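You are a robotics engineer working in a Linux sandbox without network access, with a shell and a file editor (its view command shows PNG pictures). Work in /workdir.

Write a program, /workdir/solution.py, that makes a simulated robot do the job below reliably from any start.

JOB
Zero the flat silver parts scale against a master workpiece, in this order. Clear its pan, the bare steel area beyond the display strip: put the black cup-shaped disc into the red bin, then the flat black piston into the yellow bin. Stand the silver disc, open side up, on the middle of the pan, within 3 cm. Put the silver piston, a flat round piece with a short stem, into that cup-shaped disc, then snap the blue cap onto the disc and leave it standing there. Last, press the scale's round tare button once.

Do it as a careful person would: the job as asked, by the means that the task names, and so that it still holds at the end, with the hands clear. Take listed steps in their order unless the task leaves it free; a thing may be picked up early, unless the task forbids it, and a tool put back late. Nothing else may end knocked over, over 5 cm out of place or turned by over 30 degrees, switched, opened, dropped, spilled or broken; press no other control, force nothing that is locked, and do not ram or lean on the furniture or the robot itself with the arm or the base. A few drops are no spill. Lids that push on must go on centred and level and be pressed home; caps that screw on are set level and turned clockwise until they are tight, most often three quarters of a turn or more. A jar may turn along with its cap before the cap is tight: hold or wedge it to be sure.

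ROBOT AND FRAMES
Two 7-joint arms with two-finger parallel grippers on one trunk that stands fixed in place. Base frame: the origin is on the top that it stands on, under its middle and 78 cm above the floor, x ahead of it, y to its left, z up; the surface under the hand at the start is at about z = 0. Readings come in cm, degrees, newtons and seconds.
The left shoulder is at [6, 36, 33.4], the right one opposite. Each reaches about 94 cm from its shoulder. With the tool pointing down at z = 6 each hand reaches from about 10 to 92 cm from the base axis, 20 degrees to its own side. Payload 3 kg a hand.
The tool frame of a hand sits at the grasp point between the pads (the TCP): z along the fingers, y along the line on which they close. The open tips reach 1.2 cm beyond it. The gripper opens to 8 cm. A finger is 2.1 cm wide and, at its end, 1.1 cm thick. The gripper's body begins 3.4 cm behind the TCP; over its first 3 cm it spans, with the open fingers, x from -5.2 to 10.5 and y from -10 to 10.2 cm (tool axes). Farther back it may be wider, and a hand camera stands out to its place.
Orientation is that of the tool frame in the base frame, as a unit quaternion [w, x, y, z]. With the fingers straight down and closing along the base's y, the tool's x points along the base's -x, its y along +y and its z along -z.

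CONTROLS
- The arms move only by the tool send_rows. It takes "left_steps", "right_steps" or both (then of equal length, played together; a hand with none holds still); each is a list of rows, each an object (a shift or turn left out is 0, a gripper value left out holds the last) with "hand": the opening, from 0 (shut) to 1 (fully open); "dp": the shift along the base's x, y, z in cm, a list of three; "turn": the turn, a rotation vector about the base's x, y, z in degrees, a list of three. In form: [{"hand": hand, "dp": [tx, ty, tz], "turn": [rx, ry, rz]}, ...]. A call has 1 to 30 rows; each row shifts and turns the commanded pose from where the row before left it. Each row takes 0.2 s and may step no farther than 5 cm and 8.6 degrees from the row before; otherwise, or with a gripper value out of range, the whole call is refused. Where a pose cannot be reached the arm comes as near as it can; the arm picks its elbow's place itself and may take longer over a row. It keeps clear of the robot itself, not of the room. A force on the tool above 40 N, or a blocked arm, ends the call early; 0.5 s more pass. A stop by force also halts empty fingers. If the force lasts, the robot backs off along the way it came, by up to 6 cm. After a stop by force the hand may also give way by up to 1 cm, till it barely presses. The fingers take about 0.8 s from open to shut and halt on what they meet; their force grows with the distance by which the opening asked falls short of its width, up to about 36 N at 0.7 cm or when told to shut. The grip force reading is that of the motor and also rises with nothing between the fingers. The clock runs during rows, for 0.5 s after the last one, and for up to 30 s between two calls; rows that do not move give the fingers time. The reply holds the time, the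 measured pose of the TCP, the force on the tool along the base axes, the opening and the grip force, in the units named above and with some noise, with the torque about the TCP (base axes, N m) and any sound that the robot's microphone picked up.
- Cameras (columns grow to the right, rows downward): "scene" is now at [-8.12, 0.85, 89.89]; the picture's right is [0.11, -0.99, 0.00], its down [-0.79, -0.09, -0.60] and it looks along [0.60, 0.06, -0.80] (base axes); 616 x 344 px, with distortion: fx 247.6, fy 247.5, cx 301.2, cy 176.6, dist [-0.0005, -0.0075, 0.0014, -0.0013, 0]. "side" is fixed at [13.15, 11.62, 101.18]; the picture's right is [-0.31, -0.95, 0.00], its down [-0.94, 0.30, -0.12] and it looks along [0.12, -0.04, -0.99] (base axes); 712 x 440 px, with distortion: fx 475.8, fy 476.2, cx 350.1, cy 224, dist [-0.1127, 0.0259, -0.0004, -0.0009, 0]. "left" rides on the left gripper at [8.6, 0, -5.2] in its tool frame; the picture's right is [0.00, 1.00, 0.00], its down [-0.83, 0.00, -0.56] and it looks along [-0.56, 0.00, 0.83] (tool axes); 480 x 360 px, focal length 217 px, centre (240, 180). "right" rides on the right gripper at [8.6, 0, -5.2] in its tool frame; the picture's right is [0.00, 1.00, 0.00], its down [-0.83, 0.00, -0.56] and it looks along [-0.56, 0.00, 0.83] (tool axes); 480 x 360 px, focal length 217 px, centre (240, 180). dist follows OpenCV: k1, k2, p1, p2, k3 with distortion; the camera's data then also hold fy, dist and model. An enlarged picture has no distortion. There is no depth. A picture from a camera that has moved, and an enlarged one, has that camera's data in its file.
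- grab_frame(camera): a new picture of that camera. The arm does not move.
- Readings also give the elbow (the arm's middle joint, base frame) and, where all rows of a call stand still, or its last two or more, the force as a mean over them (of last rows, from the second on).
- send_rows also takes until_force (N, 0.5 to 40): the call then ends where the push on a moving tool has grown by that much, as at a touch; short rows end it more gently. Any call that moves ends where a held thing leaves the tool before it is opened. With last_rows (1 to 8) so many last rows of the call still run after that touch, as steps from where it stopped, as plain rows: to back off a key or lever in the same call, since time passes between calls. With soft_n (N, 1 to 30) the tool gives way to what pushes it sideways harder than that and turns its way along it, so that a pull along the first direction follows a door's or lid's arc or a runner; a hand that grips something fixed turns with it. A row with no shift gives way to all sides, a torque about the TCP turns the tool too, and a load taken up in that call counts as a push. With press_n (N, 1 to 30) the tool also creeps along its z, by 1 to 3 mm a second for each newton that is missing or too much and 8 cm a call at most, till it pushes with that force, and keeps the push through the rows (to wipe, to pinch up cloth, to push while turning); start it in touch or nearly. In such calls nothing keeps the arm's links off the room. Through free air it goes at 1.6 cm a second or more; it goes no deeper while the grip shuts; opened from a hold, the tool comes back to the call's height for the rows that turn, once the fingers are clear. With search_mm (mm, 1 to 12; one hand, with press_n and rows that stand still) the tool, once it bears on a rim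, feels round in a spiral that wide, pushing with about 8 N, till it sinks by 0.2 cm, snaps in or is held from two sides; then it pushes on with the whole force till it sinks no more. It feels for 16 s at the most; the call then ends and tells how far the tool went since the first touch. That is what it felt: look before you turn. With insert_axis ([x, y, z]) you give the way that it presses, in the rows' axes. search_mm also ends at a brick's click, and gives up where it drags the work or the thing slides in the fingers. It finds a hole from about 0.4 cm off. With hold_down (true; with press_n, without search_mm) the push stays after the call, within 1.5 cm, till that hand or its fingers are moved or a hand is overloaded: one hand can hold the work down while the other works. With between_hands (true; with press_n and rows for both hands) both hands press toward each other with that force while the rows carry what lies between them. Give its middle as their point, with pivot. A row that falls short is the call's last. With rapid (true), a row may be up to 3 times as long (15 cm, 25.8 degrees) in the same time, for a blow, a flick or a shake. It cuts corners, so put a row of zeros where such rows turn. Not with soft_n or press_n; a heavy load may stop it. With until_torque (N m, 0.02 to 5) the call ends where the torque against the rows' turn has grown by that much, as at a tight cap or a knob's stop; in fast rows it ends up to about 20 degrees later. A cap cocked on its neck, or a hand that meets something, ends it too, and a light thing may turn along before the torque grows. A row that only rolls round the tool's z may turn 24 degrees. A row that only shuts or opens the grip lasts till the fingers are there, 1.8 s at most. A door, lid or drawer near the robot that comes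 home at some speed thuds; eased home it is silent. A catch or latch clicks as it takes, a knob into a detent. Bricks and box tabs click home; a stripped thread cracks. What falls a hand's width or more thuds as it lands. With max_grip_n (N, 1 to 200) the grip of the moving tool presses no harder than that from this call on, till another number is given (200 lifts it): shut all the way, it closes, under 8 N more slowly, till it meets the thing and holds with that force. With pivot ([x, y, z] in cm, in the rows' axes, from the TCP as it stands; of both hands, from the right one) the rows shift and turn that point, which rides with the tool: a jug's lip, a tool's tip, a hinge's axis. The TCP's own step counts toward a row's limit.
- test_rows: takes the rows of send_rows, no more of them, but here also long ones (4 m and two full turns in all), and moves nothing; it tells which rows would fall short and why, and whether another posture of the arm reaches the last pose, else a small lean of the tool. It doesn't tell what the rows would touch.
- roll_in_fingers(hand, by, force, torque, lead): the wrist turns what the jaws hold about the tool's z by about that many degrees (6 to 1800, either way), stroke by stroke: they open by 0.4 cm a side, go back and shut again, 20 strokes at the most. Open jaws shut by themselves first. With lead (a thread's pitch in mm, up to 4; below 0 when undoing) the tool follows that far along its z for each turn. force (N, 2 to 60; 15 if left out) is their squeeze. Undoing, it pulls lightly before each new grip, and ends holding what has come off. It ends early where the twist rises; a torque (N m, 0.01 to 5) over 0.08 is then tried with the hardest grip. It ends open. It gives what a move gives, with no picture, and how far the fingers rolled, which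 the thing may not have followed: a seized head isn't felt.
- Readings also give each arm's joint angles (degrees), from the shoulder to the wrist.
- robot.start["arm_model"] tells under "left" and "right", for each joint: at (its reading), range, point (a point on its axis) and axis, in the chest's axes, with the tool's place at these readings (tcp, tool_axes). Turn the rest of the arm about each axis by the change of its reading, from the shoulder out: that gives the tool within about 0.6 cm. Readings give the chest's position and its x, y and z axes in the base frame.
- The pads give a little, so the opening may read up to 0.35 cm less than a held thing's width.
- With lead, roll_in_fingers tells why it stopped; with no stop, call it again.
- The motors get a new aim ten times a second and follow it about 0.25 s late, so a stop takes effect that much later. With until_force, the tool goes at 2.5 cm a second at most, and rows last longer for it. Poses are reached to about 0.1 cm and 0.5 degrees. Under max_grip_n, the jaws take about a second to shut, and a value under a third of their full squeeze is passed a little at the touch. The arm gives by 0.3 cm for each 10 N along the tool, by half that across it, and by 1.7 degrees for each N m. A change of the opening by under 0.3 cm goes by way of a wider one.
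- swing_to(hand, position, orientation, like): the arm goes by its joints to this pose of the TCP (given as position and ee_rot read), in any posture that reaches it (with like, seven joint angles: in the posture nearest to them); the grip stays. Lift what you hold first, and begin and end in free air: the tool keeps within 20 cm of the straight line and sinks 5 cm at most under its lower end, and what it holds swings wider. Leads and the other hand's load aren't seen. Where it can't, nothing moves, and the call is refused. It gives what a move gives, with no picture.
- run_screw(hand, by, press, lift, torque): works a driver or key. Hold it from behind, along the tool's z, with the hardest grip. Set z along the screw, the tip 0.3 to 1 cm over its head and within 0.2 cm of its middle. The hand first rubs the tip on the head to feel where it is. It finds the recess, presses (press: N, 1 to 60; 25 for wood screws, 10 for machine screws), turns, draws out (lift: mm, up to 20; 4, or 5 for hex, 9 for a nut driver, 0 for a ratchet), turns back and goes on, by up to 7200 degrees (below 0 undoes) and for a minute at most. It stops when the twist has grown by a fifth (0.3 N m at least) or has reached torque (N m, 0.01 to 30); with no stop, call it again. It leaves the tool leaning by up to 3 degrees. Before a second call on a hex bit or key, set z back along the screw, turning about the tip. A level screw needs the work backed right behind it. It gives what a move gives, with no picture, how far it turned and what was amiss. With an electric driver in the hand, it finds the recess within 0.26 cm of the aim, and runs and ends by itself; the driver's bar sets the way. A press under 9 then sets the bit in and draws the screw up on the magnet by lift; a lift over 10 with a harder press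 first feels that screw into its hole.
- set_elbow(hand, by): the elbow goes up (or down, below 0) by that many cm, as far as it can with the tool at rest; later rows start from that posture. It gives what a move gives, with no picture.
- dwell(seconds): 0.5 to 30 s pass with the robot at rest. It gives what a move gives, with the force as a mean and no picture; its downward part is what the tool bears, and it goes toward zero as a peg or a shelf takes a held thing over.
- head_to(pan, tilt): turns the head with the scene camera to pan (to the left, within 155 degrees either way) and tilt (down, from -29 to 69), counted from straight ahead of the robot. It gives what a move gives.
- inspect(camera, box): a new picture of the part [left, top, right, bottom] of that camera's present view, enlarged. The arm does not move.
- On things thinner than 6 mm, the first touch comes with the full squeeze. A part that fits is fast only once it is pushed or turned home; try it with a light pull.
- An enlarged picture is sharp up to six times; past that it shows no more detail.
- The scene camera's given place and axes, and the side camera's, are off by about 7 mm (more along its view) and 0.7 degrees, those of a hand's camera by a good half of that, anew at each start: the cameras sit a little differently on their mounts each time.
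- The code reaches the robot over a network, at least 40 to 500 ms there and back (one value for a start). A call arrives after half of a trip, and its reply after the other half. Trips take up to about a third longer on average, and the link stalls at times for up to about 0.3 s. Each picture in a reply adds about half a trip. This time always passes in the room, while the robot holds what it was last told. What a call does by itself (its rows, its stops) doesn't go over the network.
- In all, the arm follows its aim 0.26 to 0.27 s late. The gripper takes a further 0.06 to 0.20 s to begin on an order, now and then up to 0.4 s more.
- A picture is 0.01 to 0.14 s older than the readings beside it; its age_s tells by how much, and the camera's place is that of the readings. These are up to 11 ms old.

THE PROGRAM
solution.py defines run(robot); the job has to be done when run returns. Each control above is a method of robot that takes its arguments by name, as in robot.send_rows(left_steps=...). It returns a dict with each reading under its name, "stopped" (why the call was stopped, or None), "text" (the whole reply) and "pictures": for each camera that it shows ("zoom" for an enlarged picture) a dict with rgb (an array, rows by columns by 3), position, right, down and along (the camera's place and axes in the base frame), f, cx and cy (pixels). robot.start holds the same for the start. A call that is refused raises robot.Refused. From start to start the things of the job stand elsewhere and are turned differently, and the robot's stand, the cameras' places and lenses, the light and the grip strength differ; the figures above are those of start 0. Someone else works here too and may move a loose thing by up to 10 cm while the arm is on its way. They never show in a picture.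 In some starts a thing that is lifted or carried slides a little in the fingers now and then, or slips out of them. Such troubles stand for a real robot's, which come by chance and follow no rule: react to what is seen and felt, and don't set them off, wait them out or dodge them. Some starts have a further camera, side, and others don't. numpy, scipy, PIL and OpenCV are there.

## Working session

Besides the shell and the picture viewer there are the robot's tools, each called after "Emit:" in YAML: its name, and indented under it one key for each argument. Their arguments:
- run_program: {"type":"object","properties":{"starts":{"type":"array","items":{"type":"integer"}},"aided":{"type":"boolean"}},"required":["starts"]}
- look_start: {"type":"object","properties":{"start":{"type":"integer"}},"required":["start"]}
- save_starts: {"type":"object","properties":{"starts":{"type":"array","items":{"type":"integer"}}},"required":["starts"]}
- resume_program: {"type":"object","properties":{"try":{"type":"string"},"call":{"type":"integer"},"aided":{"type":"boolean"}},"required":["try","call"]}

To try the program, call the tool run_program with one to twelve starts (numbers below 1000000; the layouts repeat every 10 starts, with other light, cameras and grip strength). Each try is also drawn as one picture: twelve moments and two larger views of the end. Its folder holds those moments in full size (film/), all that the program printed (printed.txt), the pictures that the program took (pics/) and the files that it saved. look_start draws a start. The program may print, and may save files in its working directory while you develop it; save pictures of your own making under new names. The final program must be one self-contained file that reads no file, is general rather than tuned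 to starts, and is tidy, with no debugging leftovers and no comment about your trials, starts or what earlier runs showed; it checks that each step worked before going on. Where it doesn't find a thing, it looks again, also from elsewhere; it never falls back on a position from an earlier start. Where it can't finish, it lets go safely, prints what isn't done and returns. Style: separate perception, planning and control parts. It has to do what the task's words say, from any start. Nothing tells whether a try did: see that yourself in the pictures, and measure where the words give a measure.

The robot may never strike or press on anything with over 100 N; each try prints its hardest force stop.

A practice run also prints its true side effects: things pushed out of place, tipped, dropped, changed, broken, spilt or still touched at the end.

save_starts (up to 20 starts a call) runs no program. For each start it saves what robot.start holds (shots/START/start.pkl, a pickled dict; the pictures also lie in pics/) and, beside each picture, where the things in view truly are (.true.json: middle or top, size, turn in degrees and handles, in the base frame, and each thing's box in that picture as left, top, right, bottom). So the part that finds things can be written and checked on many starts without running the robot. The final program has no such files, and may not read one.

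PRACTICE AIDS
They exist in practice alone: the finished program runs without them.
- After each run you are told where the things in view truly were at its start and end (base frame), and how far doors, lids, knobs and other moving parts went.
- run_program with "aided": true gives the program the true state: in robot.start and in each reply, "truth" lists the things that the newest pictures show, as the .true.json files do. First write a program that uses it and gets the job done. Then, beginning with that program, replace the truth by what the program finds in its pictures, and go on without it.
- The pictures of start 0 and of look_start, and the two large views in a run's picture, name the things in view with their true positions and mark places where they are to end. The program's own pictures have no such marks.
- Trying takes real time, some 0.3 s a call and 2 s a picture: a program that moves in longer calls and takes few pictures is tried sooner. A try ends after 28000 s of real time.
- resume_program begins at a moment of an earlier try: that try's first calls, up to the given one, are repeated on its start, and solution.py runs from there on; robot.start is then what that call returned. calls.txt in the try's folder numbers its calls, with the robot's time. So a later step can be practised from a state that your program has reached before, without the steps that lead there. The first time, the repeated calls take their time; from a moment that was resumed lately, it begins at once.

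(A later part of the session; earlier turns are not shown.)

```bash
cd /workdir && cat src/d_ctrl.py
```

```text
# ======================================================================================
# Control
# ======================================================================================

GRIP_FORCE = 25
ATTEMPTS = 6
TRAVEL_HEIGHT = 8.0     # an empty hand keeps its fingertips above the bins
PARKED = {side: Pose(np.array([34.0, 57.0 * sign, 42.0]), 20.0 * sign) for side, sign in OUTWARD.items()}
PARKED_JOINTS = [-37, -40, 0, 141, 0, 78, -17]
VANTAGES = ((31, 0, 28), (53, 4, 36), (38, 20, 30), (38, -18, 30), (24, 0, 26), (40, 4, 38), (60, -6, 38))


class Setback(Exception):
    """A step did not go as planned; it may be tried again."""


class Arm:
    """One arm with its fingers and its camera."""

    def __init__(self, robot, side, readings):
        self.robot, self.side, self.readings = robot, side, readings
        self.mount = None       # the camera's mount error, once it has been measured
        self.load = None
        self.sounds = []

    def reading(self, name):
        return self.readings[f"{self.side}_{name}"]

    @property
    def point(self):
        return np.array(self.reading("position"), float)

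    @property
    def opening(self):
        return max(self.reading("grip_width"), 0.0)

    @property
    def axes(self):
        """The tool's axes, from the joint angles, which are read more finely than its quaternion."""
        model, turn = self.robot.start["arm_model"][self.side], Rotation.identity()
        for axis, at, now in zip(model["axis"], model["at"], self.reading("joint angles")):
            turn = turn * Rotation.from_rotvec(np.multiply(axis, now - at) / np.linalg.norm(axis), degrees=True)
        return np.transpose(self.readings["chest axes"]) @ turn.as_matrix() @ np.transpose(model["tool_axes"])

    @property
    def pose(self):
        axes, middle = self.axes, bearing(self.side, self.point) - 45 * OUTWARD[self.side]
        yaw = np.degrees(np.arctan2(-axes[0, 1], axes[1, 1]))
        return Pose(self.point, middle + (yaw - middle + 180) % 360 - 180, np.degrees(np.arctan2(-axes[2, 0], -axes[2, 2])))

    @property
    def contorted(self):
        """Whether the upper arm has rolled so far that the shoulder will soon run out of travel."""
        return abs(self.reading("joint angles")[2]) > 75

    def call(self, control, **arguments):
        try:
            reply = control(**arguments)
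        except self.robot.Refused as refusal:
            raise Setback(f"a move was refused ({refusal})") from refusal
        self.readings.update(reply)
        self.sounds += [line for line in reply["text"].splitlines() if line.startswith("heard")]
        LOG("J", self.side, np.round(self.reading("joint angles")).astype(int).tolist(), self.point.round(1).tolist())
        return reply

    def send(self, rows, **options):
        """Play rows; gives why they were stopped, or None."""
        for first in range(0, len(rows), 30):
            reply = self.call(self.robot.send_rows, **{f"{self.side}_steps": rows[first:first + 30]}, **options)
            if reply["stopped"] and "as much as was asked" not in reply["stopped"] or "out of reach" in reply["text"]: LOG("TEXT", reply["stopped"], [l for l in reply["text"].splitlines() if "reach" in l or "heard" in l], self.point, self.opening)  # LOG
            if reply["stopped"] or "out of reach" in reply["text"]:
                return reply["stopped"]
        return None

    def rows_through(self, poses, most_shift=4.5, most_turn=8.0):
        rows, point, axes = [], self.point, self.axes
        for pose in poses:
            shift, turn = pose.point - point, Rotation.from_matrix(pose.axes @ axes.T).as_rotvec(degrees=True)
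            count = int(max(np.linalg.norm(shift) / most_shift, np.linalg.norm(turn) / most_turn)) + 1
            rows += [{"dp": (shift / count).tolist(), "turn": (turn / count).tolist()}] * count
            point, axes = pose.point, pose.axes
        return rows

    def follow(self, poses):
        """Go through poses; tells whether the last one was reached."""
        stopped = self.send(self.rows_through(poses) + [{}, {}])
        self.check_load()
        if stopped:
            raise Setback(f"the {self.side} arm was stopped ({stopped})")
        return np.linalg.norm(self.point - poses[-1].point) < 0.6

    def move(self, pose):
        if not self.follow(sweep(self.pose, pose)):
            raise Setback(f"the {self.side} arm fell short")

    def ease(self, poses, force, step=0.1):
        """Go slowly through poses until something pushes back; tells whether something did."""
        stopped = self.send(self.rows_through(poses, step, 2.0), until_force=force)
        self.check_load()
        return bool(stopped)

    def feel(self, shift, force, step=0.1):
        count = int(np.linalg.norm(shift) / step) + 1
        stopped = self.send([{"dp": (np.asarray(shift) / count).tolist()}] * count, until_force=force)
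        self.check_load()
        return bool(stopped)

    def unwind(self):
        """Rise, and swing by the joints into the parking pose with the arm untwisted."""
        self.send(self.rows_through([self.pose.raised_to(30)]))
        parked = PARKED[self.side]
        self.call(self.robot.swing_to, hand=self.side, position=parked.point.tolist(), like=PARKED_JOINTS,
                  orientation=np.roll(Rotation.from_matrix(parked.axes).as_quat(), 1).tolist())
        self.check_load()

    def grip(self, width):
        self.send([{"hand": float(np.clip(width / 8, 0, 1))}, {}], max_grip_n=GRIP_FORCE)

    def check_load(self):
        if self.load and (self.opening < 0.5 * SHAPES[self.load.name].grip_width or "left the" in self.readings["text"]):
            name, self.load = self.load.name, None
            raise Setback(f"the {name} slipped out of the fingers")

    def held(self):
        """The foot and the axis of the load, in the base frame."""
        return self.point + self.axes @ self.load.foot, self.axes @ self.load.axis

    def view(self, picture, with_load=True):
        margin = 0.35 if self.mount is None else 0.05
        hidden = [box_points(np.subtract(lower, margin), np.add(upper, margin), 9) for lower, upper in finger_boxes(self.opening)]
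        if self.load and with_load:
            hidden.append(self.load.foot + 1.08 * (self.load.points() - self.load.foot))
        return View(picture, np.zeros(6) if self.mount is None else self.mount,
                    [self.point + points @ self.axes.T for points in hidden])

    def picture(self):
        return self.view(self.robot.grab_frame(camera=self.side)["pictures"][self.side])

    def enlarged(self, box):
        return self.view(self.robot.inspect(camera=self.side, box=[int(round(v)) for v in box])["pictures"]["zoom"])

    def close_up(self, points):
        """An enlarged picture that holds the points."""
        lens = self.robot.start["pictures"][self.side]
        size = np.array(lens["rgb"].shape[1::-1])
        axes = dict(zip(("right", "down", "along"), np.array(CAMERA_AXES) @ self.axes.T))
        pixels = self.view({**lens, **axes, "position": self.point + self.axes @ CAMERA_PLACE}).project(points)
        half = size / 2 * np.clip((np.ptp(pixels, axis=0) / size).max(), 1 / 6, 1)
        middle = np.clip((pixels.min(0) + pixels.max(0)) / 2, half, size - half)
        return self.enlarged([*(middle - half), *(middle + half)])

    def survey(self, in_detail):
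        """The camera's whole view and, in detail, its four quarters enlarged."""
        whole = self.picture()
        height, width = whole.rgb.shape[:2]
        return [whole] + [self.enlarged([x * width, y * height, (x + 0.55) * width, (y + 0.55) * height])
                          for x in (0, 0.45) for y in (0, 0.35) if in_detail]


class Job:
    def __init__(self, robot):
        readings = dict(robot.start)
        self.arms = {side: Arm(robot, side, readings) for side in SHOULDERS}
        self.arm = self.arms["right"]
        self.world = World()
        self.tare_clicked = False

    # ---- moving about ----

    def take_route(self, goal, lowest):
        """Tells whether the hand got there."""
        arm = self.arm
        route = plan_route(arm.side, self.world, arm.opening, arm.load, arm.pose, goal, lowest)
        if route is None: LOG("no way", arm.pose, goal)  # LOG
        return route is not None and arm.follow([pose for k, pose in enumerate(route) if pose.point[2] < 24 or k % 2] + [goal])

    def travel(self, goal, lowest=TRAVEL_HEIGHT):
        arrived = self.take_route(goal, lowest)
        if self.arm.contorted:
            LOG("UNWIND")
            self.arm.unwind()
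            arrived = self.take_route(goal, max(lowest, TRAVEL_HEIGHT))
        if not arrived:
            self.world.unreached.append((self.arm.side, goal))
            raise Setback(f"the {self.arm.side} hand did not get to its place")

    def park(self):
        self.travel(PARKED[self.arm.side], lowest=26)

    def use(self, side):
        if side != self.arm.side:
            self.park()
            self.arm = self.arms[side]

    def side_costs(self):
        return {side: 3.0 * (side != self.arm.side) for side in SHOULDERS}

    # ---- looking ----

    def survey_from(self, x, y, z, in_detail):
        """Look down from a place above the table; gives the views and the middle of what they show."""
        options = [(0.1 * abs(pitch + 15) + 0.02 * abs(yaw) + 0.2 * abs(dx) + 0.2 * abs(dy), Pose(np.array([x + dx, y + dy, z]), yaw, pitch))
                   for dx in (0, 6, 12) for dy in (0, -8, 8) for yaw in (0, -30, 30) for pitch in (-15, -25, 0)]
        _, pose = best_stance(self.arm.side, Obstacles(self.world), tool_points(8), options, approach=(0,))
        if pose is None:
            return None, None
        self.travel(pose, lowest=20)
        return self.arm.survey(in_detail), pose.point[:2]

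    def sight(self, name, foot, view=None, slack=1.2):
        """Where the part stands, if a close picture shows it upright near this place."""
        shape = SHAPES[name]
        view = view or self.arm.close_up(shape.hull(foot, slack))
        view = view.behind(self.world.screens(foot, view.origin))
        rough = self.arm.mount is None
        seen = fit_round(view, shape, foot, slack=slack, depth=1.5 if rough else 0.3)
        LOG("sight", name, foot.round(2), "->", seen.foot.round(2), round(seen.score, 2))
        if seen.score < shape.least_score or abs(seen.foot[2] - foot[2]) > (2.5 if rough else 0.8):
            return None
        return settled(view, shape, seen, foot[2])

    def spot(self, name, views, centre):
        """Pick the part out of a survey and confirm it in a close picture."""
        shape = SHAPES[name]
        for foot in self.world.candidates(views, name, centre):
            view = self.arm.close_up(shape.hull(foot, 1.2))
            foot = self.sight(name, foot, view)
            if foot is not None and (foot[2] > 0 or face_colour(view, shape, Sighting(foot, UP, 1)) == shape.colour):
                self.world.parts[name] = np.r_[foot[:2], self.world.floor(foot)]
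                return True
        return False

    def search(self, names=(), near=None):
        """Survey from one place after another until the fixtures and the named parts are found."""
        world = self.world
        for name in names:
            world.parts.pop(name, None)
        nearby = () if near is None else ((near[0], near[1], 24), (near[0] + 8, near[1] - 6, 30))
        for vantage in nearby + VANTAGES:
            views, centre = self.survey_from(*vantage, in_detail=not set(names) <= set(world.parts))
            if views is None:
                continue
            world.note_fixtures(views, centre)
            if world.scale:
                for name in names:
                    if name not in world.parts:
                        self.spot(name, views, centre)
            LOG("survey", vantage, world.scale, world.pallet, world.bins, {k: v.round(1).tolist() for k, v in world.parts.items()})
            missing = [name for name in names if name not in world.parts] + world.missing()
            if not missing:
                return
        raise Setback(f"cannot find the {', '.join(missing)}")

    def watch_fixtures(self):
        """Check in passing that the bins and the scale stand where they stood; tells whether one had to be sought."""
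        world, view = self.world, self.arm.picture()
        gone = [world.bins.pop(colour) for colour in world.follow_bins(view)]
        if world.follow_scale(view):
            gone, world.scale = gone + [world.scale], None
        if gone:
            LOG("gone", gone)
            self.search(near=(gone[0].x, gone[0].y))
        return bool(gone)

    def look_from_above(self, point, distance=HOVER + 2):
        pose = plan_look(self.arm.side, self.world, point, self.arm.pose.yaw, self.arm.opening, distance)
        if pose is None:
            raise Setback("there is no free place to look from")
        self.travel(pose)

    def locate(self, name, near):
        """Find a part again: first where it should be, then wherever it is."""
        foot = self.world.parts.get(name)
        if foot is not None:
            self.look_from_above(foot + SHAPES[name].height * UP)
            foot = self.sight(name, foot, slack=1.5)
        if foot is None:
            self.search([name], near)
        else:
            self.world.parts[name] = foot

    def calibrate(self):
        """Measure the mount error of the arm's camera by looking at one part from several sides."""
        arm, world, looks = self.arm, self.world, []
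        arm.grip(6)
        name, poses = plan_camera_check(arm.side, world, arm.opening)
        shape, foot = SHAPES[name], world.parts[name]
        if len(poses) < 5 or np.ptp([pose.yaw for pose in poses]) < 80:
            raise Setback("there is too little room to check the camera")
        for pose in poses:
            self.travel(pose)
            view = arm.close_up(shape.hull(foot, 1.0))
            seen = fit_round(view.behind(world.screens(foot, view.origin)), shape, foot, slack=1.5, depth=1.5)
            if seen.score < shape.least_score:
                self.search([name], near=foot)
                raise Setback(f"the {name} was not where it had been seen")
            looks.append((view.picture, (seen.foot + shape.face[1] * UP - view.origin) @ view.axes))
        mount, misfits = fit_mount(looks, foot[2] + shape.face[1])
        LOG("calibrated", name, arm.side, mount[:3].round(2), np.degrees(mount[3:]).round(2), (10 * misfits).round(2))
        if np.sort(misfits)[-2] > 0.07:
            raise Setback("the looks for checking the camera do not agree")
        arm.mount = mount

    # ---- handling ----

    def take(self, name, spots, tilt=0):
        """Grasp a part in a way that suits the spots where it is to go."""
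        world = self.world
        for _ in range(ATTEMPTS):
            if name not in world.parts:
                self.search([name], near=self.arm.point)
            side, grasp = plan_grasp(world, name, spots(), tilt, self.side_costs())
< truncated lines 313-352 >
...ts[name]

    def measure_load(self, also=np.zeros((0, 3))):
        """See how the part sits in the fingers, in a picture that also holds these points; gives the picture."""
        arm, name = self.arm, self.arm.load.name
        shape, (foot, axis) = SHAPES[name], arm.held()
        picture = arm.close_up(np.vstack([shape.hull(foot, 0.5), shape.hull(foot - MOST_SLIDE * axis), also])).picture
        seen = fit_round(arm.view(picture, with_load=False), shape, foot, axis, slack=1.4, depth=1.2, tilts=[arm.axes[:, 1]])
        DUMP("load", name, picture, arm.mount, arm.point, arm.axes, arm.opening, foot, axis)  # LOG
        LOG("load", name, ((seen.foot - foot) @ arm.axes).round(2), round(seen.tilt, 1), round(seen.score, 2))
        if seen.score < shape.least_score - 0.07:
            raise Setback(f"cannot see how the {name} sits in the fingers")
        arm.load = Load(name, (seen.foot - arm.point) @ arm.axes, seen.axis @ arm.axes)
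        return picture

    def carry(self, spots, above=MOST_SLIDE + 0.3, tilt=0):
        """Bring the load to a height over the best of the spots; gives the pose in which it would rest there."""
        arm = self.arm
        _, pose = plan_release(arm.side, self.world, arm.load, spots, arm.pose.yaw, tilt)
        if pose is None:
            raise Setback(f"there is no room to put the {arm.load.name} down")
        self.travel(pose.shifted(above * UP), lowest=min(arm.point[2], pose.point[2]) + 0.7)
        return pose

    def let_go(self):
        arm = self.arm
        arm.load = None
        arm.grip(arm.opening + 1.0)
        arm.move(arm.pose.backed(3))

    def set_down(self, pose):
        """Lower the load until it rests on something, a little below the pose at most, and let go."""
        arm = self.arm
        if not arm.feel(pose.point + 0.8 * UP - arm.point, 3, step=0.3):
            arm.feel(-1.1 * UP, 3)
        LOG("set down", (arm.point - pose.point).round(2))
        name, foot = arm.load.name, arm.held()[0]
        if arm.point[2] > pose.point[2] + MOST_SLIDE + 0.2:
            arm.move(arm.pose.shifted(1.5 * UP))
            raise Setback(f"the {name} met something on its way down")
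        self.world.parts[name] = np.r_[foot[:2], self.world.floor(foot)]
        self.let_go()

    def put_aside(self):
        """Stand whatever is held on the nearest free place."""
        if self.arm.load:
            self.set_down(self.carry(free_spots(self.world, self.arm.held()[0]), tilt=20))

    def insert(self, name, depth, leans=()):
        """Take a part to the silver disc, lead it `depth` into the bore at one of the leans, and let go."""
        world, disc = self.world, SHAPES["silver disc"]

        def spots():
            return [(0.0, world.parts["silver disc"] + disc.height * UP)]

        self.take(name, spots)
        arm = self.arm
        for _ in range(ATTEMPTS):
            pose, cup = self.carry(spots()), world.parts["silver disc"]
            picture = self.measure_load(also=cup + tube_points(2.6, 2, 2.5))
            seen = fit_round(arm.view(picture), disc, cup, slack=1.0)
            LOG("cup", (seen.foot - cup).round(3), round(seen.score, 2))
            if seen.score < disc.least_score - 0.1:
                del world.parts["silver disc"]
                raise Setback("the silver disc is no longer in its place")
            world.parts["silver disc"], mouth = seen.foot, seen.foot + disc.height * UP
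            way = plan_entry(arm.side, world, arm.load, mouth, pose.yaw, depth, leans)
            arm.move(way[0])
            arm.ease(way, 3.5, step=0.14)
            foot = arm.held()[0]
            LOG("entry", name, round(way[0].pitch - way[-1].pitch), (foot - mouth).round(2), arm.readings["stopped"] and arm.readings["stopped"][:18])
            if mouth[2] - foot[2] > 0.65 * depth:
                world.parts["silver disc"] = np.r_[foot[:2], cup[2]]
                return self.let_go()
            arm.move(arm.pose.shifted(1.2 * UP))
        raise Setback(f"the {name} does not go into the silver disc")

    def rest_fingers_over(self, point, opening=0):
        """Bring the fingers over a point that they are to press; gives the pose in which they would touch it."""
        side, pose = plan_press(self.world, point, opening, self.side_costs())
        if pose is None:
            raise Setback("there is no room to press")
        self.use(side)
        self.arm.grip(4)
        self.travel(pose.backed(HOVER))
        return pose

    # ---- the steps of the job ----

    def look_round(self):
        for side in ("right", "left"):
            self.arm = self.arms[side]
            self.arm.move(self.arm.pose.raised_to(32))
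        self.use("right")
        self.search(["blue cap", "black disc", "black piston", "silver disc", "silver piston"])

    def is_in_bin(self, name, colour):
        place = self.world.bins[colour]
        self.look_from_above(place.point((0, 0)), distance=15)
        self.watch_fixtures()
        place, foot = self.world.bins[colour], self.world.parts.get(name)
        area = dark_area_in_bin(self.arm.close_up(place.point((0, 0)) + tube_points(9, 0, BIN_TOP)), colour, place)
        LOG("dark area", name, area)
        if foot is not None:
            foot = self.sight(name, foot, slack=2.0)
        if foot is not None:
            self.world.parts[name] = foot
            return bool(place.covers(foot, BIN_HALF, -1.0))
        self.world.parts.pop(name, None)
        return area > 2.0

    def put_in_bin(self, name, colour):
        world = self.world

        def spots():
            return bin_spots(world.bins[colour])

        if (name not in world.parts or world.bins[colour].covers(world.parts[name], BIN_HALF)) and self.is_in_bin(name, colour):
            return
        self.take(name, spots, tilt=20)
        for _ in range(ATTEMPTS):
            planned = world.bins[colour].point((0, 0))
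            pose = self.carry(spots(), BIN_TOP + MOST_SLIDE + 0.3, tilt=20)
            if not self.watch_fixtures() and flat_distance(planned, world.bins[colour].point((0, 0))) < 1.0:
                LOG("bin pose", pose, self.arm.side)
                self.set_down(pose)
                if self.is_in_bin(name, colour):
                    return
                break
        raise Setback(f"the {name} is not in the {colour} bin")

    def disc_is_on_pan(self, within):
        """Look whether the silver disc stands on the middle of the pan."""
        self.locate("silver disc", near=self.world.pan_middle())
        self.watch_fixtures()
        return flat_distance(self.world.parts["silver disc"], self.world.pan_middle()) < within

    def stand_disc(self):
        world = self.world

        def spots():
            return [(0.0, world.pan_middle())]

        self.take("silver disc", spots)
        for _ in range(ATTEMPTS):
            pose = self.carry(spots())
            self.measure_load()
            if not self.watch_fixtures() and abs(self.arm.load.upright_pitch - pose.pitch) < 6:
                self.set_down(self.arm.load.pose_for(world.pan_middle(), pose.yaw, pose.pitch))
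                if self.disc_is_on_pan(1.5):
                    return
                break
        raise Setback("the silver disc is not on the middle of the pan")

    def keep_disc_on_pan(self):
        if not self.disc_is_on_pan(2.2):
            self.stand_disc()

    def look_on_disc(self, name, most_sunk):
        """Note the part's place if it lies on the silver disc's rim."""
        rim = self.world.parts["silver disc"] + SHAPES["silver disc"].height * UP
        view = self.arm.close_up(SHAPES[name].hull(rim, 1.5))
        seen = fit_round(view, SHAPES[name], rim - 0.2 * UP, slack=1.8, depth=0.5, tilts=np.eye(3)[:2])
        LOG("on disc", name, (seen.foot - rim).round(2), round(seen.tilt, 1), round(seen.score, 2))
        if seen.score > SHAPES[name].least_score + 0.05 and seen.foot[2] > rim[2] - most_sunk:
            self.world.parts[name] = seen.foot
            return seen
        return None

    def press_into_bore(self):
        """Press one finger into the silver disc; gives how far over the disc's foot its tip came to rest."""
        cup, disc = self.world.parts["silver disc"], SHAPES["silver disc"]
        pose = self.rest_fingers_over(cup + disc.height * UP, opening=4)
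        arm = self.arm
        arm.move(pose.backed(2.2))
        arm.ease([pose.backed(-1.1)], 3)
        if arm.point[2] < pose.point[2] + 1.0:
            arm.ease([pose.backed(-1.1)], 30)
        height = disc.height + arm.point[2] - pose.point[2]
        LOG("poked", height.round(2), arm.reading("wrist_force"))
        arm.move(pose.backed(3))
        return height

    def piston_is_seated(self):
        """Look whether the piston lies on the disc's floor. Where that is not seen, feel for its stem,
        which also presses down a piston that has jammed in the bore at a slant."""
        for _ in range(ATTEMPTS):
            self.keep_disc_on_pan()
            cup = self.world.parts["silver disc"]
            seen = fit_round(self.arm.close_up(SHAPES["silver disc"].hull(cup, 0.2)), SEATED_PISTON, cup, slack=0.15)
            LOG("seated", (seen.foot - cup).round(2), round(seen.score, 2))
            if seen.score > SEATED_PISTON.least_score:
                return True
            if self.look_on_disc("silver piston", 0.25):
                return False
            proud = self.press_into_bore() - SEATED_PISTON.face[1]
            if proud < 0.12:
                return proud > -0.2
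        return False

    def put_piston_in(self):
        if {"silver piston", "silver disc"} <= set(self.world.parts) or not self.piston_is_seated():
            self.insert("silver piston", 0.6, leans=(20, -20, 15, -15, 10, -10))
            if not self.piston_is_seated():
                raise Setback("the silver piston does not lie in the disc")

    def cap_is_seated(self):
        """Look whether the cap lies level and centred on the disc, with its plug in the bore."""
        world = self.world
        if "silver disc" in world.parts:
            self.look_from_above(world.parts["silver disc"] + 3 * UP)
            seen = self.look_on_disc("blue cap", 0.8)
            if seen:
                sunk = seen.foot[2] - world.parts["silver disc"][2] < CAP_SEAT + 0.17
                if sunk and seen.tilt < 3.5:
                    world.parts["silver disc"] = np.r_[seen.foot[:2], world.parts["silver disc"][2]]
                return sunk and seen.tilt < 3.5
        self.keep_disc_on_pan()
        return False

    def snap_cap_on(self):
        name, world = "blue cap", self.world
        untouched = {name, "silver disc"} <= set(world.parts) and world.parts[name][2] < CAP_SEAT
        if untouched or not self.cap_is_seated():
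            self.insert(name, 0.32)
            if not self.cap_is_seated():
                raise Setback("the blue cap does not lie flat on the disc")
        pose = self.rest_fingers_over(world.parts["silver disc"] + (CAP_SEAT + SHAPES[name].height) * UP)
        arm = self.arm
        arm.grip(0)
        arm.move(pose.shifted(0.6 * UP))
        arm.sounds.clear()
        for force in (16, 24, 32):
            if not arm.feel(-2.0 * UP, force):
                break
            LOG("pressed", (arm.point - pose.point).round(2), arm.reading("wrist_force"), arm.sounds)
            if "snap" in " ".join(arm.sounds):
                break
        snapped = "snap" in " ".join(arm.sounds)
        arm.move(pose.backed(3))
        arm.grip(5)
        if not self.cap_is_seated() or not snapped:
            raise Setback("the blue cap has not snapped on")

    def scale_reads_zero(self):
        display = self.world.scale.point(DISPLAY, SCALE_TOP)
        self.look_from_above(display, distance=12)
        self.watch_fixtures()
        return display_reads_zero(self.arm.close_up(display + tube_points(4, 0, 0)), self.world.scale)

    def press_tare(self):
        world, name = self.world, "tare button"
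        if not self.tare_clicked:
            button = world.scale.point(TARE_BUTTON, SCALE_TOP)
            pose = self.rest_fingers_over(button + SHAPES[name].height * UP)
            if self.arm.mount is None:
                self.calibrate()
                self.travel(pose.backed(HOVER))
            arm, foot = self.arm, self.sight(name, button)
            if foot is None:
                world.scale = None
                raise Setback("the tare button is not where it was seen")
            pose = pose.shifted(foot - button)
            arm.grip(0)
            arm.move(pose.shifted(1.2 * UP))
            arm.move(pose.shifted(0.6 * UP))
            arm.sounds.clear()
            arm.send([{"dp": [0, 0, -0.05]}] * 26 + [{"dp": [0, 0, 0.3]}] * 2, until_force=4.5, last_rows=2)
            LOG("tare", arm.readings["stopped"], arm.sounds, (arm.point - pose.point).round(2))
            self.tare_clicked = "click" in " ".join(arm.sounds)
            arm.move(pose.backed(3))
            arm.grip(6)
        if not self.scale_reads_zero():
            raise Setback("the scale does not read zero")

    # ---- the whole job ----

    def attempt(self, step):
        """Do a step, trying again after setbacks; tells whether it was done."""
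        for _ in range(ATTEMPTS):
            try:
                if step != self.look_round and self.world.missing():
                    self.search()
                self.put_aside()
                step()
                return True
            except Setback as setback:
                print(f"Setback: {setback}.")
                LOG("SETBACK", setback, self.arm.point, self.arm.readings["clock"])
        return False

    def lower_and_let_go(self):
        if self.arm.load:
            self.arm.feel(-self.arm.held()[0][2] * UP, 3, step=0.3)
            self.let_go()

    def withdraw(self):
        """Let go of whatever is still held and take the hand clear."""
        for action in (self.put_aside, self.lower_and_let_go, self.park):
            try:
                action()
            except Setback as setback:
                print(f"While withdrawing: {setback}.")

    def run(self):
        steps = (("look round", self.look_round),
                 ("put the black disc into the red bin", lambda: self.put_in_bin("black disc", "red")),
                 ("put the black piston into the yellow bin", lambda: self.put_in_bin("black piston", "yellow")),
                 ("stand the silver disc on the pan", self.stand_disc),
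                 ("put the silver piston into the disc", self.put_piston_in),
                 ("snap the blue cap on", self.snap_cap_on),
                 ("press the tare button", self.press_tare))
        undone = [text for text, _ in itertools.dropwhile(lambda step: self.attempt(step[1]), steps)]
        self.withdraw()
        print(f"Not done: {'; '.join(undone)}." if undone else "Done.")


def run(robot):
    Job(robot).run()
```

```bash
cd /workdir && sed -n 305,358p src/d_ctrl.py
```

```text
    def take(self, name, spots, tilt=0):
        """Grasp a part in a way that suits the spots where it is to go."""
        world = self.world
        for _ in range(ATTEMPTS):
            if name not in world.parts:
                self.search([name], near=self.arm.point)
            side, grasp = plan_grasp(world, name, spots(), tilt, self.side_costs())
            LOG("plan", name, side, grasp)
            if side is None:
                self.search([name], near=world.parts[name])
                raise Setback(f"there is no room to grasp the {name}")
            self.use(side)
            if self.arm.mount is None:
                self.calibrate()
            self.arm.grip(open_width(name))
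            self.travel(grasp.backed(HOVER))
            if self.watch_fixtures():
                continue
            expected, foot = world.parts[name], self.sight(name, world.parts[name])
            if foot is None:
                self.search([name], near=expected)
                continue
            world.parts[name], grasp = foot, grasp.shifted(foot - expected)
            if Obstacles(world, world.parts_at(foot)).gaps(grasp, tool_points(open_width(name))).min() > -0.15:
                return self.close_on(name, grasp)
        raise Setback(f"could not get at the {name}")

    def close_on(self, name, grasp):
        arm, shape, expected = self.arm, SHAPES[name], self.world.parts[name]
        arm.move(grasp.backed(shape.height + FINGER_TIP + 0.6 - shape.grip_height))
        foot = self.sight(name, expected, slack=0.5)
        try:
            if foot is None:
                raise Setback(f"the {name} was no longer under the fingers")
            grasp = grasp.shifted(foot - expected)
            if arm.feel(grasp.point - arm.point, 4, step=0.25) and arm.point[2] > grasp.point[2] + 0.2:
                raise Setback(f"the fingers met something above the {name}")
            arm.grip(0)
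            LOG("gripped", name, arm.opening, (arm.point - grasp.point).round(2))
            if abs(arm.opening - shape.grip_width + 0.1) > 0.35:
                arm.grip(open_width(name))
                raise Setback(f"the fingers did not get hold of the {name}")
        except Setback:
            arm.move(grasp.backed(HOVER))
            raise
        arm.load = Load(name, (foot - arm.point) @ arm.axes * [1, 0, 1], UP @ arm.axes)
        del self.world.parts[name]

    def measure_load(self, also=np.zeros((0, 3))):
        """See how the part sits in the fingers, in a picture that also holds these points; gives the picture."""
        arm, name = self.arm, self.arm.load.name
        shape, (foot, axis) = SHAPES[name], arm.held()
        picture = arm.close_up(np.vstack([shape.hull(foot, 0.5), shape.hull(foot - MOST_SLIDE * axis), also])).picture
```

```bash
cd /workdir && cat src/b_see.py
```

```text
# ======================================================================================
# Perception
# ======================================================================================

class View:
    """A picture without distortion, with its camera. `mount` corrects the camera's given pose
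    (shift and rotation vector in its own axes); `hidden` are point sets whose hulls block the view."""

    def __init__(self, picture, mount=np.zeros(6), hidden=()):
        self.picture = picture
        self.rgb = picture["rgb"]
        u, _, vt = np.linalg.svd(np.column_stack([picture[k] for k in ("right", "down", "along")]))
        self.origin = picture["position"] + u @ vt @ mount[:3]
        self.axes = u @ vt @ Rotation.from_rotvec(mount[3:]).as_matrix()
        self.focal = picture["f"]
        self.centre = np.array([picture["cx"], picture["cy"]]) - 0.5
        self.mount, self.hidden = mount, hidden
        self._clear = None

    def behind(self, screens):
        """The same view with more of it hidden."""
        return View(self.picture, self.mount, [*self.hidden, *screens])

    def project(self, points):
        local = np.tensordot(np.asarray(points, float) - self.origin, self.axes, 1)
        return self.centre + self.focal * local[..., :2] / np.maximum(local[..., 2:], 0.1)

    def pixels_per_cm(self, point):
        return self.focal / np.linalg.norm(point - self.origin)

    def clear(self):
        """Zero where the picture is hidden, else one."""
        if self._clear is None:
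            self._clear = np.ones(self.rgb.shape[:2], np.float32)
            for corners in self.hidden:
                hull = cv2.convexHull(self.project(corners).round().astype(np.int32))
                cv2.fillConvexPoly(self._clear, hull, 0)
            self._clear = cv2.erode(self._clear, np.ones((5, 5)), borderValue=0)
        return self._clear

    def sample(self, image, points):
        pixels = np.atleast_2d(self.project(points)).astype(np.float32)
        values = cv2.remap(image, pixels[..., 0], pixels[..., 1], cv2.INTER_LINEAR)
        return values.reshape(np.shape(points)[:-1] + image.shape[2:])

    def sees(self, points):
        return self.sample(self.clear(), points) > 0.99


class Grid:
    """A level raster; its rows run along x and its columns along y."""

    def __init__(self, centre, half, step):
        self.step = step
        self.x, self.y = (np.arange(c - h, c + h + step / 2, step)
                          for c, h in zip(centre, np.broadcast_to(half, 2)))

    def points(self, z=0.0):
        return np.stack(np.broadcast_arrays(self.x[:, None], self.y[None], z), -1)

    def peak(self, scores):
        i, j = np.unravel_index(np.argmax(scores), scores.shape)
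        return float(scores[i, j]), self.x[i], self.y[j]


def edge_field(image, blur):
    """Per pixel, the edge's strength (saturating at one) along twice the angle of its normal."""
    smooth = cv2.GaussianBlur(np.sqrt(image.astype(np.float32) + 4), (0, 0), blur)
    across = cv2.Sobel(smooth, cv2.CV_32F, 1, 0, scale=blur / 8)
    down = cv2.Sobel(smooth, cv2.CV_32F, 0, 1, scale=blur / 8)
    aa, dd, ad = (across ** 2).sum(-1), (down ** 2).sum(-1), (across * down).sum(-1)
    strength = np.sqrt(aa + dd)
    return np.dstack([aa - dd, 2 * ad]) / (strength * (strength + 0.25) + 1e-6)[..., None]


def level_edges(views, grid, z):
    """The edge field that the views show on the level z; sharper views count for more."""
    points = grid.points(z)
    total, weight = np.zeros(points.shape[:2] + (2,), np.float32), np.zeros(points.shape[:2], np.float32)
    for view in views:
        seen = cv2.erode(view.sees(points).astype(np.float32), np.ones((5, 5))) * view.focal ** 2
        if seen.any():
            rows, columns = (np.flatnonzero(seen.any(axis)) for axis in (1, 0))
            part = np.s_[max(rows[0] - 2, 0):rows[-1] + 3, max(columns[0] - 2, 0):columns[-1] + 3]
            shrink = view.pixels_per_cm(points[rows[len(rows) // 2], columns[len(columns) // 2]]) * grid.step
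            image = cv2.GaussianBlur(view.rgb, (0, 0), shrink / 2) if shrink > 1.3 else view.rgb
            total[part] += edge_field(view.sample(image, points[part]), 0.9) * seen[part][..., None]
            weight += seen
    return total / np.maximum(weight, 1)[..., None]


def outline_match(field, grid, outlines, yaw=0.0):
    """For each cell, how well the weighted closed outlines fit the edge field when centred there."""
    reach = int(max(np.linalg.norm(line, axis=1).max() for line, _ in outlines) / grid.step) + 2
    kernel = np.zeros((2 * reach + 1, 2 * reach + 1), np.complex64)
    for line, weight in outlines:
        cells = line @ turned(yaw)[:2, :2].T / grid.step + reach
        tangent = (np.roll(cells, -1, 0) - np.roll(cells, 1, 0)) @ [1j, 1]
        np.add.at(kernel, tuple(cells.round().astype(int).T), -(tangent / abs(tangent)) ** 2 * weight / len(line))
    return correlate(field[..., 0] + 1j * field[..., 1], kernel, "same", "fft").real


def best_place(grid, yaws, scores_at):
    (score, x, y), yaw = max((grid.peak(scores_at(yaw)), yaw) for yaw in yaws)
    return Place(x, y, yaw), score


def descend(cost, start, steps, tolerance):
    start = np.asarray(start, float)
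    simplex = np.vstack([start, start + np.diag(steps)])
    return minimize(cost, start, method="Nelder-Mead",
                    options=dict(initial_simplex=simplex, xatol=tolerance, fatol=np.inf, maxfev=600))


SCALE_OUTLINES = [(oblong(SCALE_HALF, SCALE_CORNER), 0.6), (oblong(DISPLAY_HALF, 0, DISPLAY), 0.25),
                  (circle(SHAPES["tare button"].radius, TARE_BUTTON), 0.15)]


def find_scale(views, centre, reach, yaws=range(-180, 180, 4)):
    """The likeliest place of the scale within `reach` of a centre, and its score."""
    for step in (0.25, 0.1):
        grid = Grid(centre, reach + 12, step)
        field = level_edges(views, grid, SCALE_TOP)
        within = np.hypot(grid.x[:, None] - centre[0], grid.y - centre[1]) <= reach
        place, score = best_place(grid, yaws, lambda yaw: within * outline_match(field, grid, SCALE_OUTLINES, yaw))
        centre, reach, yaws = (place.x, place.y), 0.6, place.yaw + np.arange(-3, 3.5)
    return place, score


def find_pallet(views, centre, half):
    outlines = [(oblong(PALLET_HALF), 0.5)]
    outlines += [(circle(PALLET_HOLE_RADIUS, np.multiply(PALLET_HOLE, signs)), 0.125)
                 for signs in itertools.product((-1, 1), repeat=2)]
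    grid = Grid(centre, half, 0.25)
    field = level_edges(views, grid, PALLET_TOP)
    return best_place(grid, range(-12, 13, 2), lambda yaw: outline_match(field, grid, outlines, yaw))


def colour_mask(rgb, colour):
    hue, saturation, value = cv2.split(cv2.cvtColor(cv2.GaussianBlur(rgb, (0, 0), 0.8), cv2.COLOR_RGB2HSV))
    middle, spread, least = {"red": (0, 22, 70), "yellow": (48, 17, 80), "blue": (200, 25, 60)}[colour]
    off = np.abs((2.0 * hue - middle + 180) % 360 - 180)
    return ((off < spread) & (saturation > least) & (value > 22)).astype(np.float32)


def filled(mask):
    """The mask without its gaps and holes."""
    closed = cv2.morphologyEx(mask, cv2.MORPH_CLOSE, np.ones((7, 7))).astype(np.uint8)
    outlines, _ = cv2.findContours(closed, cv2.RETR_EXTERNAL, cv2.CHAIN_APPROX_SIMPLE)
    return cv2.drawContours(closed, outlines, -1, 1, cv2.FILLED).astype(np.float32)


def level_colour(view, grid, colour, levels):
    """One where the view shows the colour on all levels, minus one where it does not, else zero."""
    mask, has, lacks = filled(colour_mask(view.rgb, colour)), False, False
    for z in levels:
        seen, coloured = view.sees(grid.points(z)), view.sample(mask, grid.points(z)) > 0.5
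        has, lacks = has | (seen & coloured), lacks | (seen & ~coloured)
    return np.where(lacks, -1, has).astype(np.float32)


def bin_outline(view, place):
    """Where in the picture a bin at this place would be; its low end is at its +x."""
    profile = ((-BIN_HALF[0], 0), (-BIN_HALF[0], BIN_TOP), (BIN_SLOPE_START, BIN_TOP),
               (BIN_HALF[0], BIN_LOW_END), (BIN_HALF[0], 0))
    corners = np.array([(x, y, z) for x, z in profile for y in (-BIN_HALF[1], BIN_HALF[1])])
    pixels = view.project(corners @ turned(place.yaw).T + [place.x, place.y, 0])
    hull = cv2.convexHull(np.round(16 * np.clip(pixels, -2000, 2000)).astype(np.int32))
    return cv2.fillConvexPoly(np.zeros(view.rgb.shape[:2], np.uint8), hull, 1, cv2.LINE_8, 4) > 0


def find_bin(view, colour, centre, half):
    """The bin's place, and the share of it that the picture bears out."""
    grid = Grid(centre, half, 0.4)
    field = level_colour(view, grid, colour, (0.0, BIN_LOW_END))
    cells = Grid((0, 0), 11.2, grid.step).points()

    def scores_at(yaw):
        inside, near = (Place(0, 0, yaw).covers(cells, BIN_HALF, margin) for margin in (0, 1.5))
        return correlate(field, (2.0 * inside - near).astype(np.float32), "same", "fft")

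    rough, _ = best_place(grid, np.arange(0.1, 180, 6), scores_at)
    votes = (2 * filled(colour_mask(view.rgb, colour)) - 1) * view.clear()
    fits = [descend(lambda p: -votes[bin_outline(view, Place(*p))].sum(), [rough.x, rough.y, yaw], [1, 1, 6], 0.05)
            for yaw in (rough.yaw, rough.yaw + 180)]
    place = Place(*min(fits, key=lambda fit: fit.fun).x)
    return place, float(field[place.covers(grid.points(), BIN_HALF, -0.5)].sum() * grid.step ** 2
                        / (4 * np.prod(np.subtract(BIN_HALF, 0.5))))


def dark_area_in_bin(view, colour, place):
    """How many square cm of the bin's inside a dark thing covers."""
    grid = Grid((place.x, place.y), 9, 0.1)
    points = grid.points(BIN_FLOOR + 0.8)
    inside = place.covers(points, BIN_HALF, -0.3) & view.sees(points)
    mask = colour_mask(view.rgb, colour)
    other = view.sample(filled(mask) - mask, points) > 0.5
    value = view.sample(view.rgb.max(-1), points)
    dark = inside & other & (value < np.percentile(value[inside], 70)) if inside.any() else inside
    return float(cv2.morphologyEx(dark.astype(np.uint8), cv2.MORPH_OPEN, np.ones((4, 4))).sum() * grid.step ** 2)


def round_scores(views, shape, grid, floor):
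    """For each cell, how much it looks as if the shape stood there on the level `floor`."""
    scores = 0
    for z in {mark[1] for mark in shape.marks}:
        outlines = [(circle(radius), weight) for radius, height, weight in shape.marks if height == z]
        field = level_edges(views, grid, floor + z)
        scores = scores + cv2.dilate(outline_match(field, grid, outlines), np.ones((3, 3)))
    if shape.colour == "blue":
        blue = level_colour(views[0], grid, "blue", (floor + shape.height,))
        scores = scores + 0.3 * (cv2.blur(blue, (int(shape.radius / grid.step),) * 2) - 1)
    return scores


def peaks(grid, scores, least, apart=2.0, most=4):
    """The best few places of a score map, as (score, x, y)."""
    scores, found = scores.copy(), []
    while len(found) < most and scores.max() > least:
        found.append(grid.peak(cv2.blur(scores, (3, 3))))
        scores[np.hypot(grid.x[:, None] - found[-1][1], grid.y - found[-1][2]) < apart] = -1
    return found


@dataclass(frozen=True)
class Sighting:
    """A round thing as fitted to one picture."""
    foot: np.ndarray
    axis: np.ndarray
    score: float

    @property
    def tilt(self):
        return float(np.degrees(np.arccos(np.clip(self.axis[2], -1, 1))))


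def frame_about(axis):
    """A rotation matrix whose third column is the axis."""
    return Rotation.align_vectors([axis], [UP])[0].as_matrix()


def visible_edges(view, shape, foot, frame):
    """Points of the shape's edges, with their tangents, that neither it nor the fingers hide."""
    unit = np.column_stack([circle(1.0), np.zeros(120)])
    points = np.vstack([unit[::1 if radius > 1 else 2] * radius + z * UP for radius, z in shape.edges])
    tangents = np.cross(UP, points)
    sight = (view.origin - foot) @ frame - points
    sight /= np.linalg.norm(sight, axis=1)[:, None]
    probes = points[:, None] + np.arange(0.15, 4, 0.1)[:, None] * sight[:, None]
    radius, z = np.hypot(probes[..., 0], probes[..., 1]), probes[..., 2]
    shown = view.sees(foot + points @ frame.T)
    for inner, outer, bottom, top in shape.solids:
        shown &= ~((radius > inner + 0.04) & (radius < outer - 0.04) & (z > bottom) & (z < top - 0.04)).any(1)
    return points[shown], tangents[shown]


def edge_pixels(view, points, tangents, foot, frame):
    """Where edge points fall in the picture, and twice the angle of their normals as complex numbers."""
    pixels = view.project(foot + np.stack([points, points + 0.01 * tangents]) @ frame.T)
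    normals = -((pixels[1] - pixels[0]) @ [1, 1j]) ** 2
    return pixels[0], normals / (np.abs(normals) + 1e-12)


def rough_places(view, shape, foot, frame, slack, depth):
    """The best few places within `slack` across the line of sight and `depth` along it."""
    ray = foot + shape.face[1] * frame[:, 2] - view.origin
    scale, distance = view.focal / (ray @ view.axes[:, 2]), np.linalg.norm(ray)
    field = edge_field(view.rgb, max(0.025 * scale, 0.8)) @ np.array([1, 1j], np.complex64)
    points, tangents = visible_edges(view, shape, foot, frame)
    rows, columns = (np.arange(n) - n // 2 for n in field.shape)
    within = np.hypot(rows[:, None], columns) < slack * scale
    found, count = [], int(np.ceil(depth / distance / 0.015))
    for stretch in 0.015 * np.arange(-count, count + 1):
        pixels, normals = edge_pixels(view, points, tangents, foot + stretch * ray, frame)
        kernel = np.zeros_like(field)
        np.add.at(kernel, tuple(np.clip(pixels[:, ::-1].round(), 0, np.array(field.shape) - 1).astype(int).T), normals)
        scores = np.where(within, correlate(field, kernel, "same", "fft").real, -np.inf)
        i, j = np.unravel_index(np.argmax(scores), scores.shape)
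        across = view.axes[:, :2] @ [columns[j], rows[i]] / scale
        seen = (ray + across) * ray[2] / (ray + across)[2] if depth == 0 else (ray + across) * (1 + stretch)
        found.append((scores[i, j], foot + seen - ray))
    return [place for _, place in sorted(found, key=lambda item: -item[0])[:3]]


def fit_round(view, shape, foot, axis=UP, slack=1.0, depth=0.0, tilts=()):
    """Fit the shape's edges to a close picture, starting within `slack` of `foot`. Without `depth`
    it keeps its height. It may turn about the axes in `tilts`."""
    foot, frame = np.asarray(foot, float), frame_about(axis)
    ray = foot + shape.face[1] * frame[:, 2] - view.origin
    shifts = frame_about(ray).T * [[1], [1], [0.5 * np.linalg.norm(ray) / shape.radius]] if depth else np.eye(3)[:2]
    tilts = np.array(tilts, float).reshape(-1, 3) / shape.radius
    blurs = (0.024, 0.013)
    fields = [edge_field(view.rgb, max(blur * view.pixels_per_cm(foot), 0.8)) for blur in blurs]

    def refine(start):
        def posed(values):
            axes = Rotation.from_rotvec(values[len(shifts):] @ tilts).as_matrix() @ frame
            return start + values[:len(shifts)] @ shifts + shape.face[1] * (frame - axes)[:, 2], axes

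        def misfit(values):
            pixels, normals = edge_pixels(view, points, tangents, *posed(values))
            edges = cv2.remap(field, pixels[None].astype(np.float32), None, cv2.INTER_LINEAR)[0]
            return -np.mean(edges[:, 0] * normals.real + edges[:, 1] * normals.imag)

        best = np.zeros(len(shifts) + len(tilts))
        for blur, field in zip(blurs, fields):
            points, tangents = visible_edges(view, shape, *posed(best))
            if len(points) < 40:
                return Sighting(foot, axis, 0.0)
            best = descend(misfit, best, np.full(len(best), blur), 0.002).x
        place, axes = posed(best)
        return Sighting(place, axes[:, 2], -misfit(best))

    if len(visible_edges(view, shape, foot, frame)[0]) < 40:
        return Sighting(foot, axis, 0.0)
    return max(map(refine, rough_places(view, shape, foot, frame, slack, depth)), key=lambda seen: seen.score)


def settled(view, shape, sighting, floor):
    """The sighting's foot, slid along the line of sight until it stands on the level `floor`."""
    ray = sighting.foot + shape.face[1] * UP - view.origin
    return sighting.foot + ray * (floor - sighting.foot[2]) / ray[2]


def face_colour(view, shape, sighting):
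    """Whether the upper face of a thing on the bare table looks blue, black or silver."""
    def ring(radius, z):
        return sighting.foot + np.column_stack([circle(radius), np.full(120, z)]) @ frame_about(sighting.axis).T

    face, around = ring(*shape.face), ring(shape.radius + 0.9, 0)
    if view.sample(colour_mask(view.rgb, "blue"), face).mean() > 0.7:
        return "blue"
    grey = cv2.cvtColor(view.rgb, cv2.COLOR_RGB2GRAY)
    return "black" if np.median(view.sample(grey, face)) < 0.68 * np.median(view.sample(grey, around)) else "silver"


def fit_mount(looks, height):
    """A hand camera's mount error from looks at one still point of known height.
    Each look is the picture and the point in the camera's axes. Also gives each look's misfit."""
    def misfits(values):
        errors = []
        for picture, seen in looks:
            view = View(picture, values[:6])
            error = (np.r_[values[6:], height] - view.origin) @ view.axes - seen
            errors.append(error @ frame_about(seen) * [1, 1, 0.1])
        return np.array(errors)

    first = View(looks[0][0])
    prior = 0.01 / np.array([0.5, 0.5, 0.5, 0.008, 0.008, 0.008])
    fit = least_squares(lambda values: np.r_[misfits(values).ravel(), values[:6] * prior],
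                        np.r_[np.zeros(6), (first.origin + first.axes @ looks[0][1])[:2]],
                        loss="soft_l1", f_scale=0.015, x_scale=[1, 1, 1, 0.05, 0.05, 0.05, 1, 1])
    return fit.x[:6], np.linalg.norm(misfits(fit.x), axis=1)


def display_reads_zero(view, scale):
    """Whether the display shows two signs of which the first is a ring: '0 g'."""
    grid = Grid(DISPLAY, np.subtract(DISPLAY_HALF, 0.2), 0.025)
    points = grid.points(SCALE_TOP)[::-1, ::-1] @ turned(scale.yaw).T + [scale.x, scale.y, 0]
    grey = view.sample(cv2.cvtColor(view.rgb, cv2.COLOR_RGB2GRAY), points)
    shade = cv2.morphologyEx(cv2.GaussianBlur(grey, (0, 0), 1), cv2.MORPH_BLACKHAT, np.ones((21, 21)))
    _, ink = cv2.threshold(shade, 0, 255, cv2.THRESH_OTSU)
    contours, links = cv2.findContours(ink, cv2.RETR_CCOMP, cv2.CHAIN_APPROX_SIMPLE)
    boxes = [cv2.boundingRect(contour) for contour in contours]
    signs = sorted((box[0], k) for k, box in enumerate(boxes) if links[0, k, 3] < 0 and box[3] * grid.step > 0.8)
    if len(signs) != 2:
        return False
    first = signs[0][1]
    return any(links[0, k, 3] == first and box[3] > 0.55 * boxes[first][3] for k, box in enumerate(boxes))


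class World:
    """What has been seen so far."""

    def __init__(self):
        self.scale = None
        self.pallet = None
        self.bins = {}          # colour: Place
        self.parts = {}         # name: foot
        self.unreached = []     # (side, pose) where an arm has fallen short

    def floor(self, points):
        """The height of what a thing would stand on there."""
        height = SCALE_TOP * self.scale.covers(points, SCALE_HALF)
        for place in self.bins.values():
            height = height + BIN_FLOOR * place.covers(points, BIN_HALF)
        return height

    def pan_middle(self):
        return self.scale.point(PAN_MIDDLE, SCALE_TOP)

    def parts_at(self, point):
        """The parts that stand on, under or over a point."""
        return [name for name, foot in self.parts.items() if flat_distance(foot, point) < SHAPES[name].radius]

    def screens(self, foot, eye):
        """Point sets round what stands between an eye and the part at this place."""
        things = [SHAPES[name].hull(other) for name, other in self.parts.items() if name not in self.parts_at(foot)]
        if foot[2] < SCALE_TOP / 2:
            things.append(np.array([self.scale.point(p, SCALE_TOP) for p in oblong(SCALE_HALF, SCALE_CORNER)[::10]]))
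        toward = (eye - foot) * [1, 1, 0] / flat_distance(eye, foot) ** 2
        things = [points[np.abs((points - foot) @ toward - 0.45) < 0.45] for points in things]
        return [points for points in things if len(points) > 2]

    def missing(self):
        known = {"scale": self.scale, "conveyor": self.pallet,
                 "red bin": self.bins.get("red"), "yellow bin": self.bins.get("yellow")}
        return [name for name, place in known.items() if place is None]

    def note_fixtures(self, views, centre):
        """Take the scale, the pallet and the bins from a survey, as far as it shows them well."""
        scale, score = find_scale(views, centre, 26)
        if score > (0.55 if self.scale else 0.45):
            self.scale = scale
        if not self.pallet:
            pallet, score = find_pallet(views, (centre[0] + 10, centre[1]), (26, 34))
            LOG("pallet", pallet, round(score, 2))
            self.pallet = pallet if score > 0.36 else None
        for colour in ("red", "yellow"):
            place, share = find_bin(views[0], colour, centre, (30, 50))
            if share > (0.95 if colour in self.bins else 0.8):
                self.bins[colour] = place

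    def follow_bins(self, view):
        """Keep up with the bins in a passing view. Gives the colours of those that have left their place."""
        gone = []
        for colour, old in self.bins.items():
            grid = Grid((old.x, old.y), 9, 0.4)
            there = level_colour(view, grid, colour, (0.0, BIN_LOW_END))[old.covers(grid.points(), BIN_HALF, -1.2)]
            if np.mean(there != 0) > 0.15:
                place, share = find_bin(view, colour, (old.x, old.y), 21)
                LOG("follow", colour, place, round(share, 2), np.mean(there < 0).round(2))
                if share > 0.9:
                    self.bins[colour] = place
                elif np.mean(there < 0) > 0.2:
                    gone.append(colour)
        return gone

    def follow_scale(self, view):
        """Keep up with the scale in a passing view; tells whether it seems to have left its place."""
        old = self.scale
        there, score_there = find_scale([view], (old.x, old.y), 0.6, [old.yaw])
        _, score = find_scale([view], (old.x, old.y), 12, old.yaw + np.arange(-24, 25, 4))
        LOG("scale", there, round(score_there, 2), _, round(score, 2))
        if score_there > 0.5:
            self.scale = there
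        return score > max(score_there + 0.06, 0.3)

    def candidates(self, views, name, centre):
        """Places where a survey seems to show the part, the likeliest first."""
        shape, grid = SHAPES[name], Grid(centre, (25, 33), 0.1)
        pan, found = Grid((self.scale.x, self.scale.y), 12, 0.1), []
        for area, floor in ((grid, 0.0), (pan, SCALE_TOP)):
            if floor and shape.colour == "silver" and not {"black disc", "black piston"} <= set(self.parts):
                continue
            points = area.points()
            scores = round_scores(views, shape, area, floor)
            scores[self.scale.covers(points, SCALE_HALF) != bool(floor)] = -1
            others = {**self.parts, "tare button": self.scale.point(TARE_BUTTON)}
            for other, foot in others.items():
                if other != name:
                    scores[np.linalg.norm((points - foot)[..., :2], axis=-1) < SHAPES[other].radius + 0.6] = -1
            bonus = 0.15 * (shape.colour == "black" and floor > 0)
            found += [(score + bonus, np.array([x, y, floor])) for score, x, y in peaks(area, scores, 0.36)]
        return [foot for _, foot in sorted(found, key=lambda item: -item[0])[:3]]
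```

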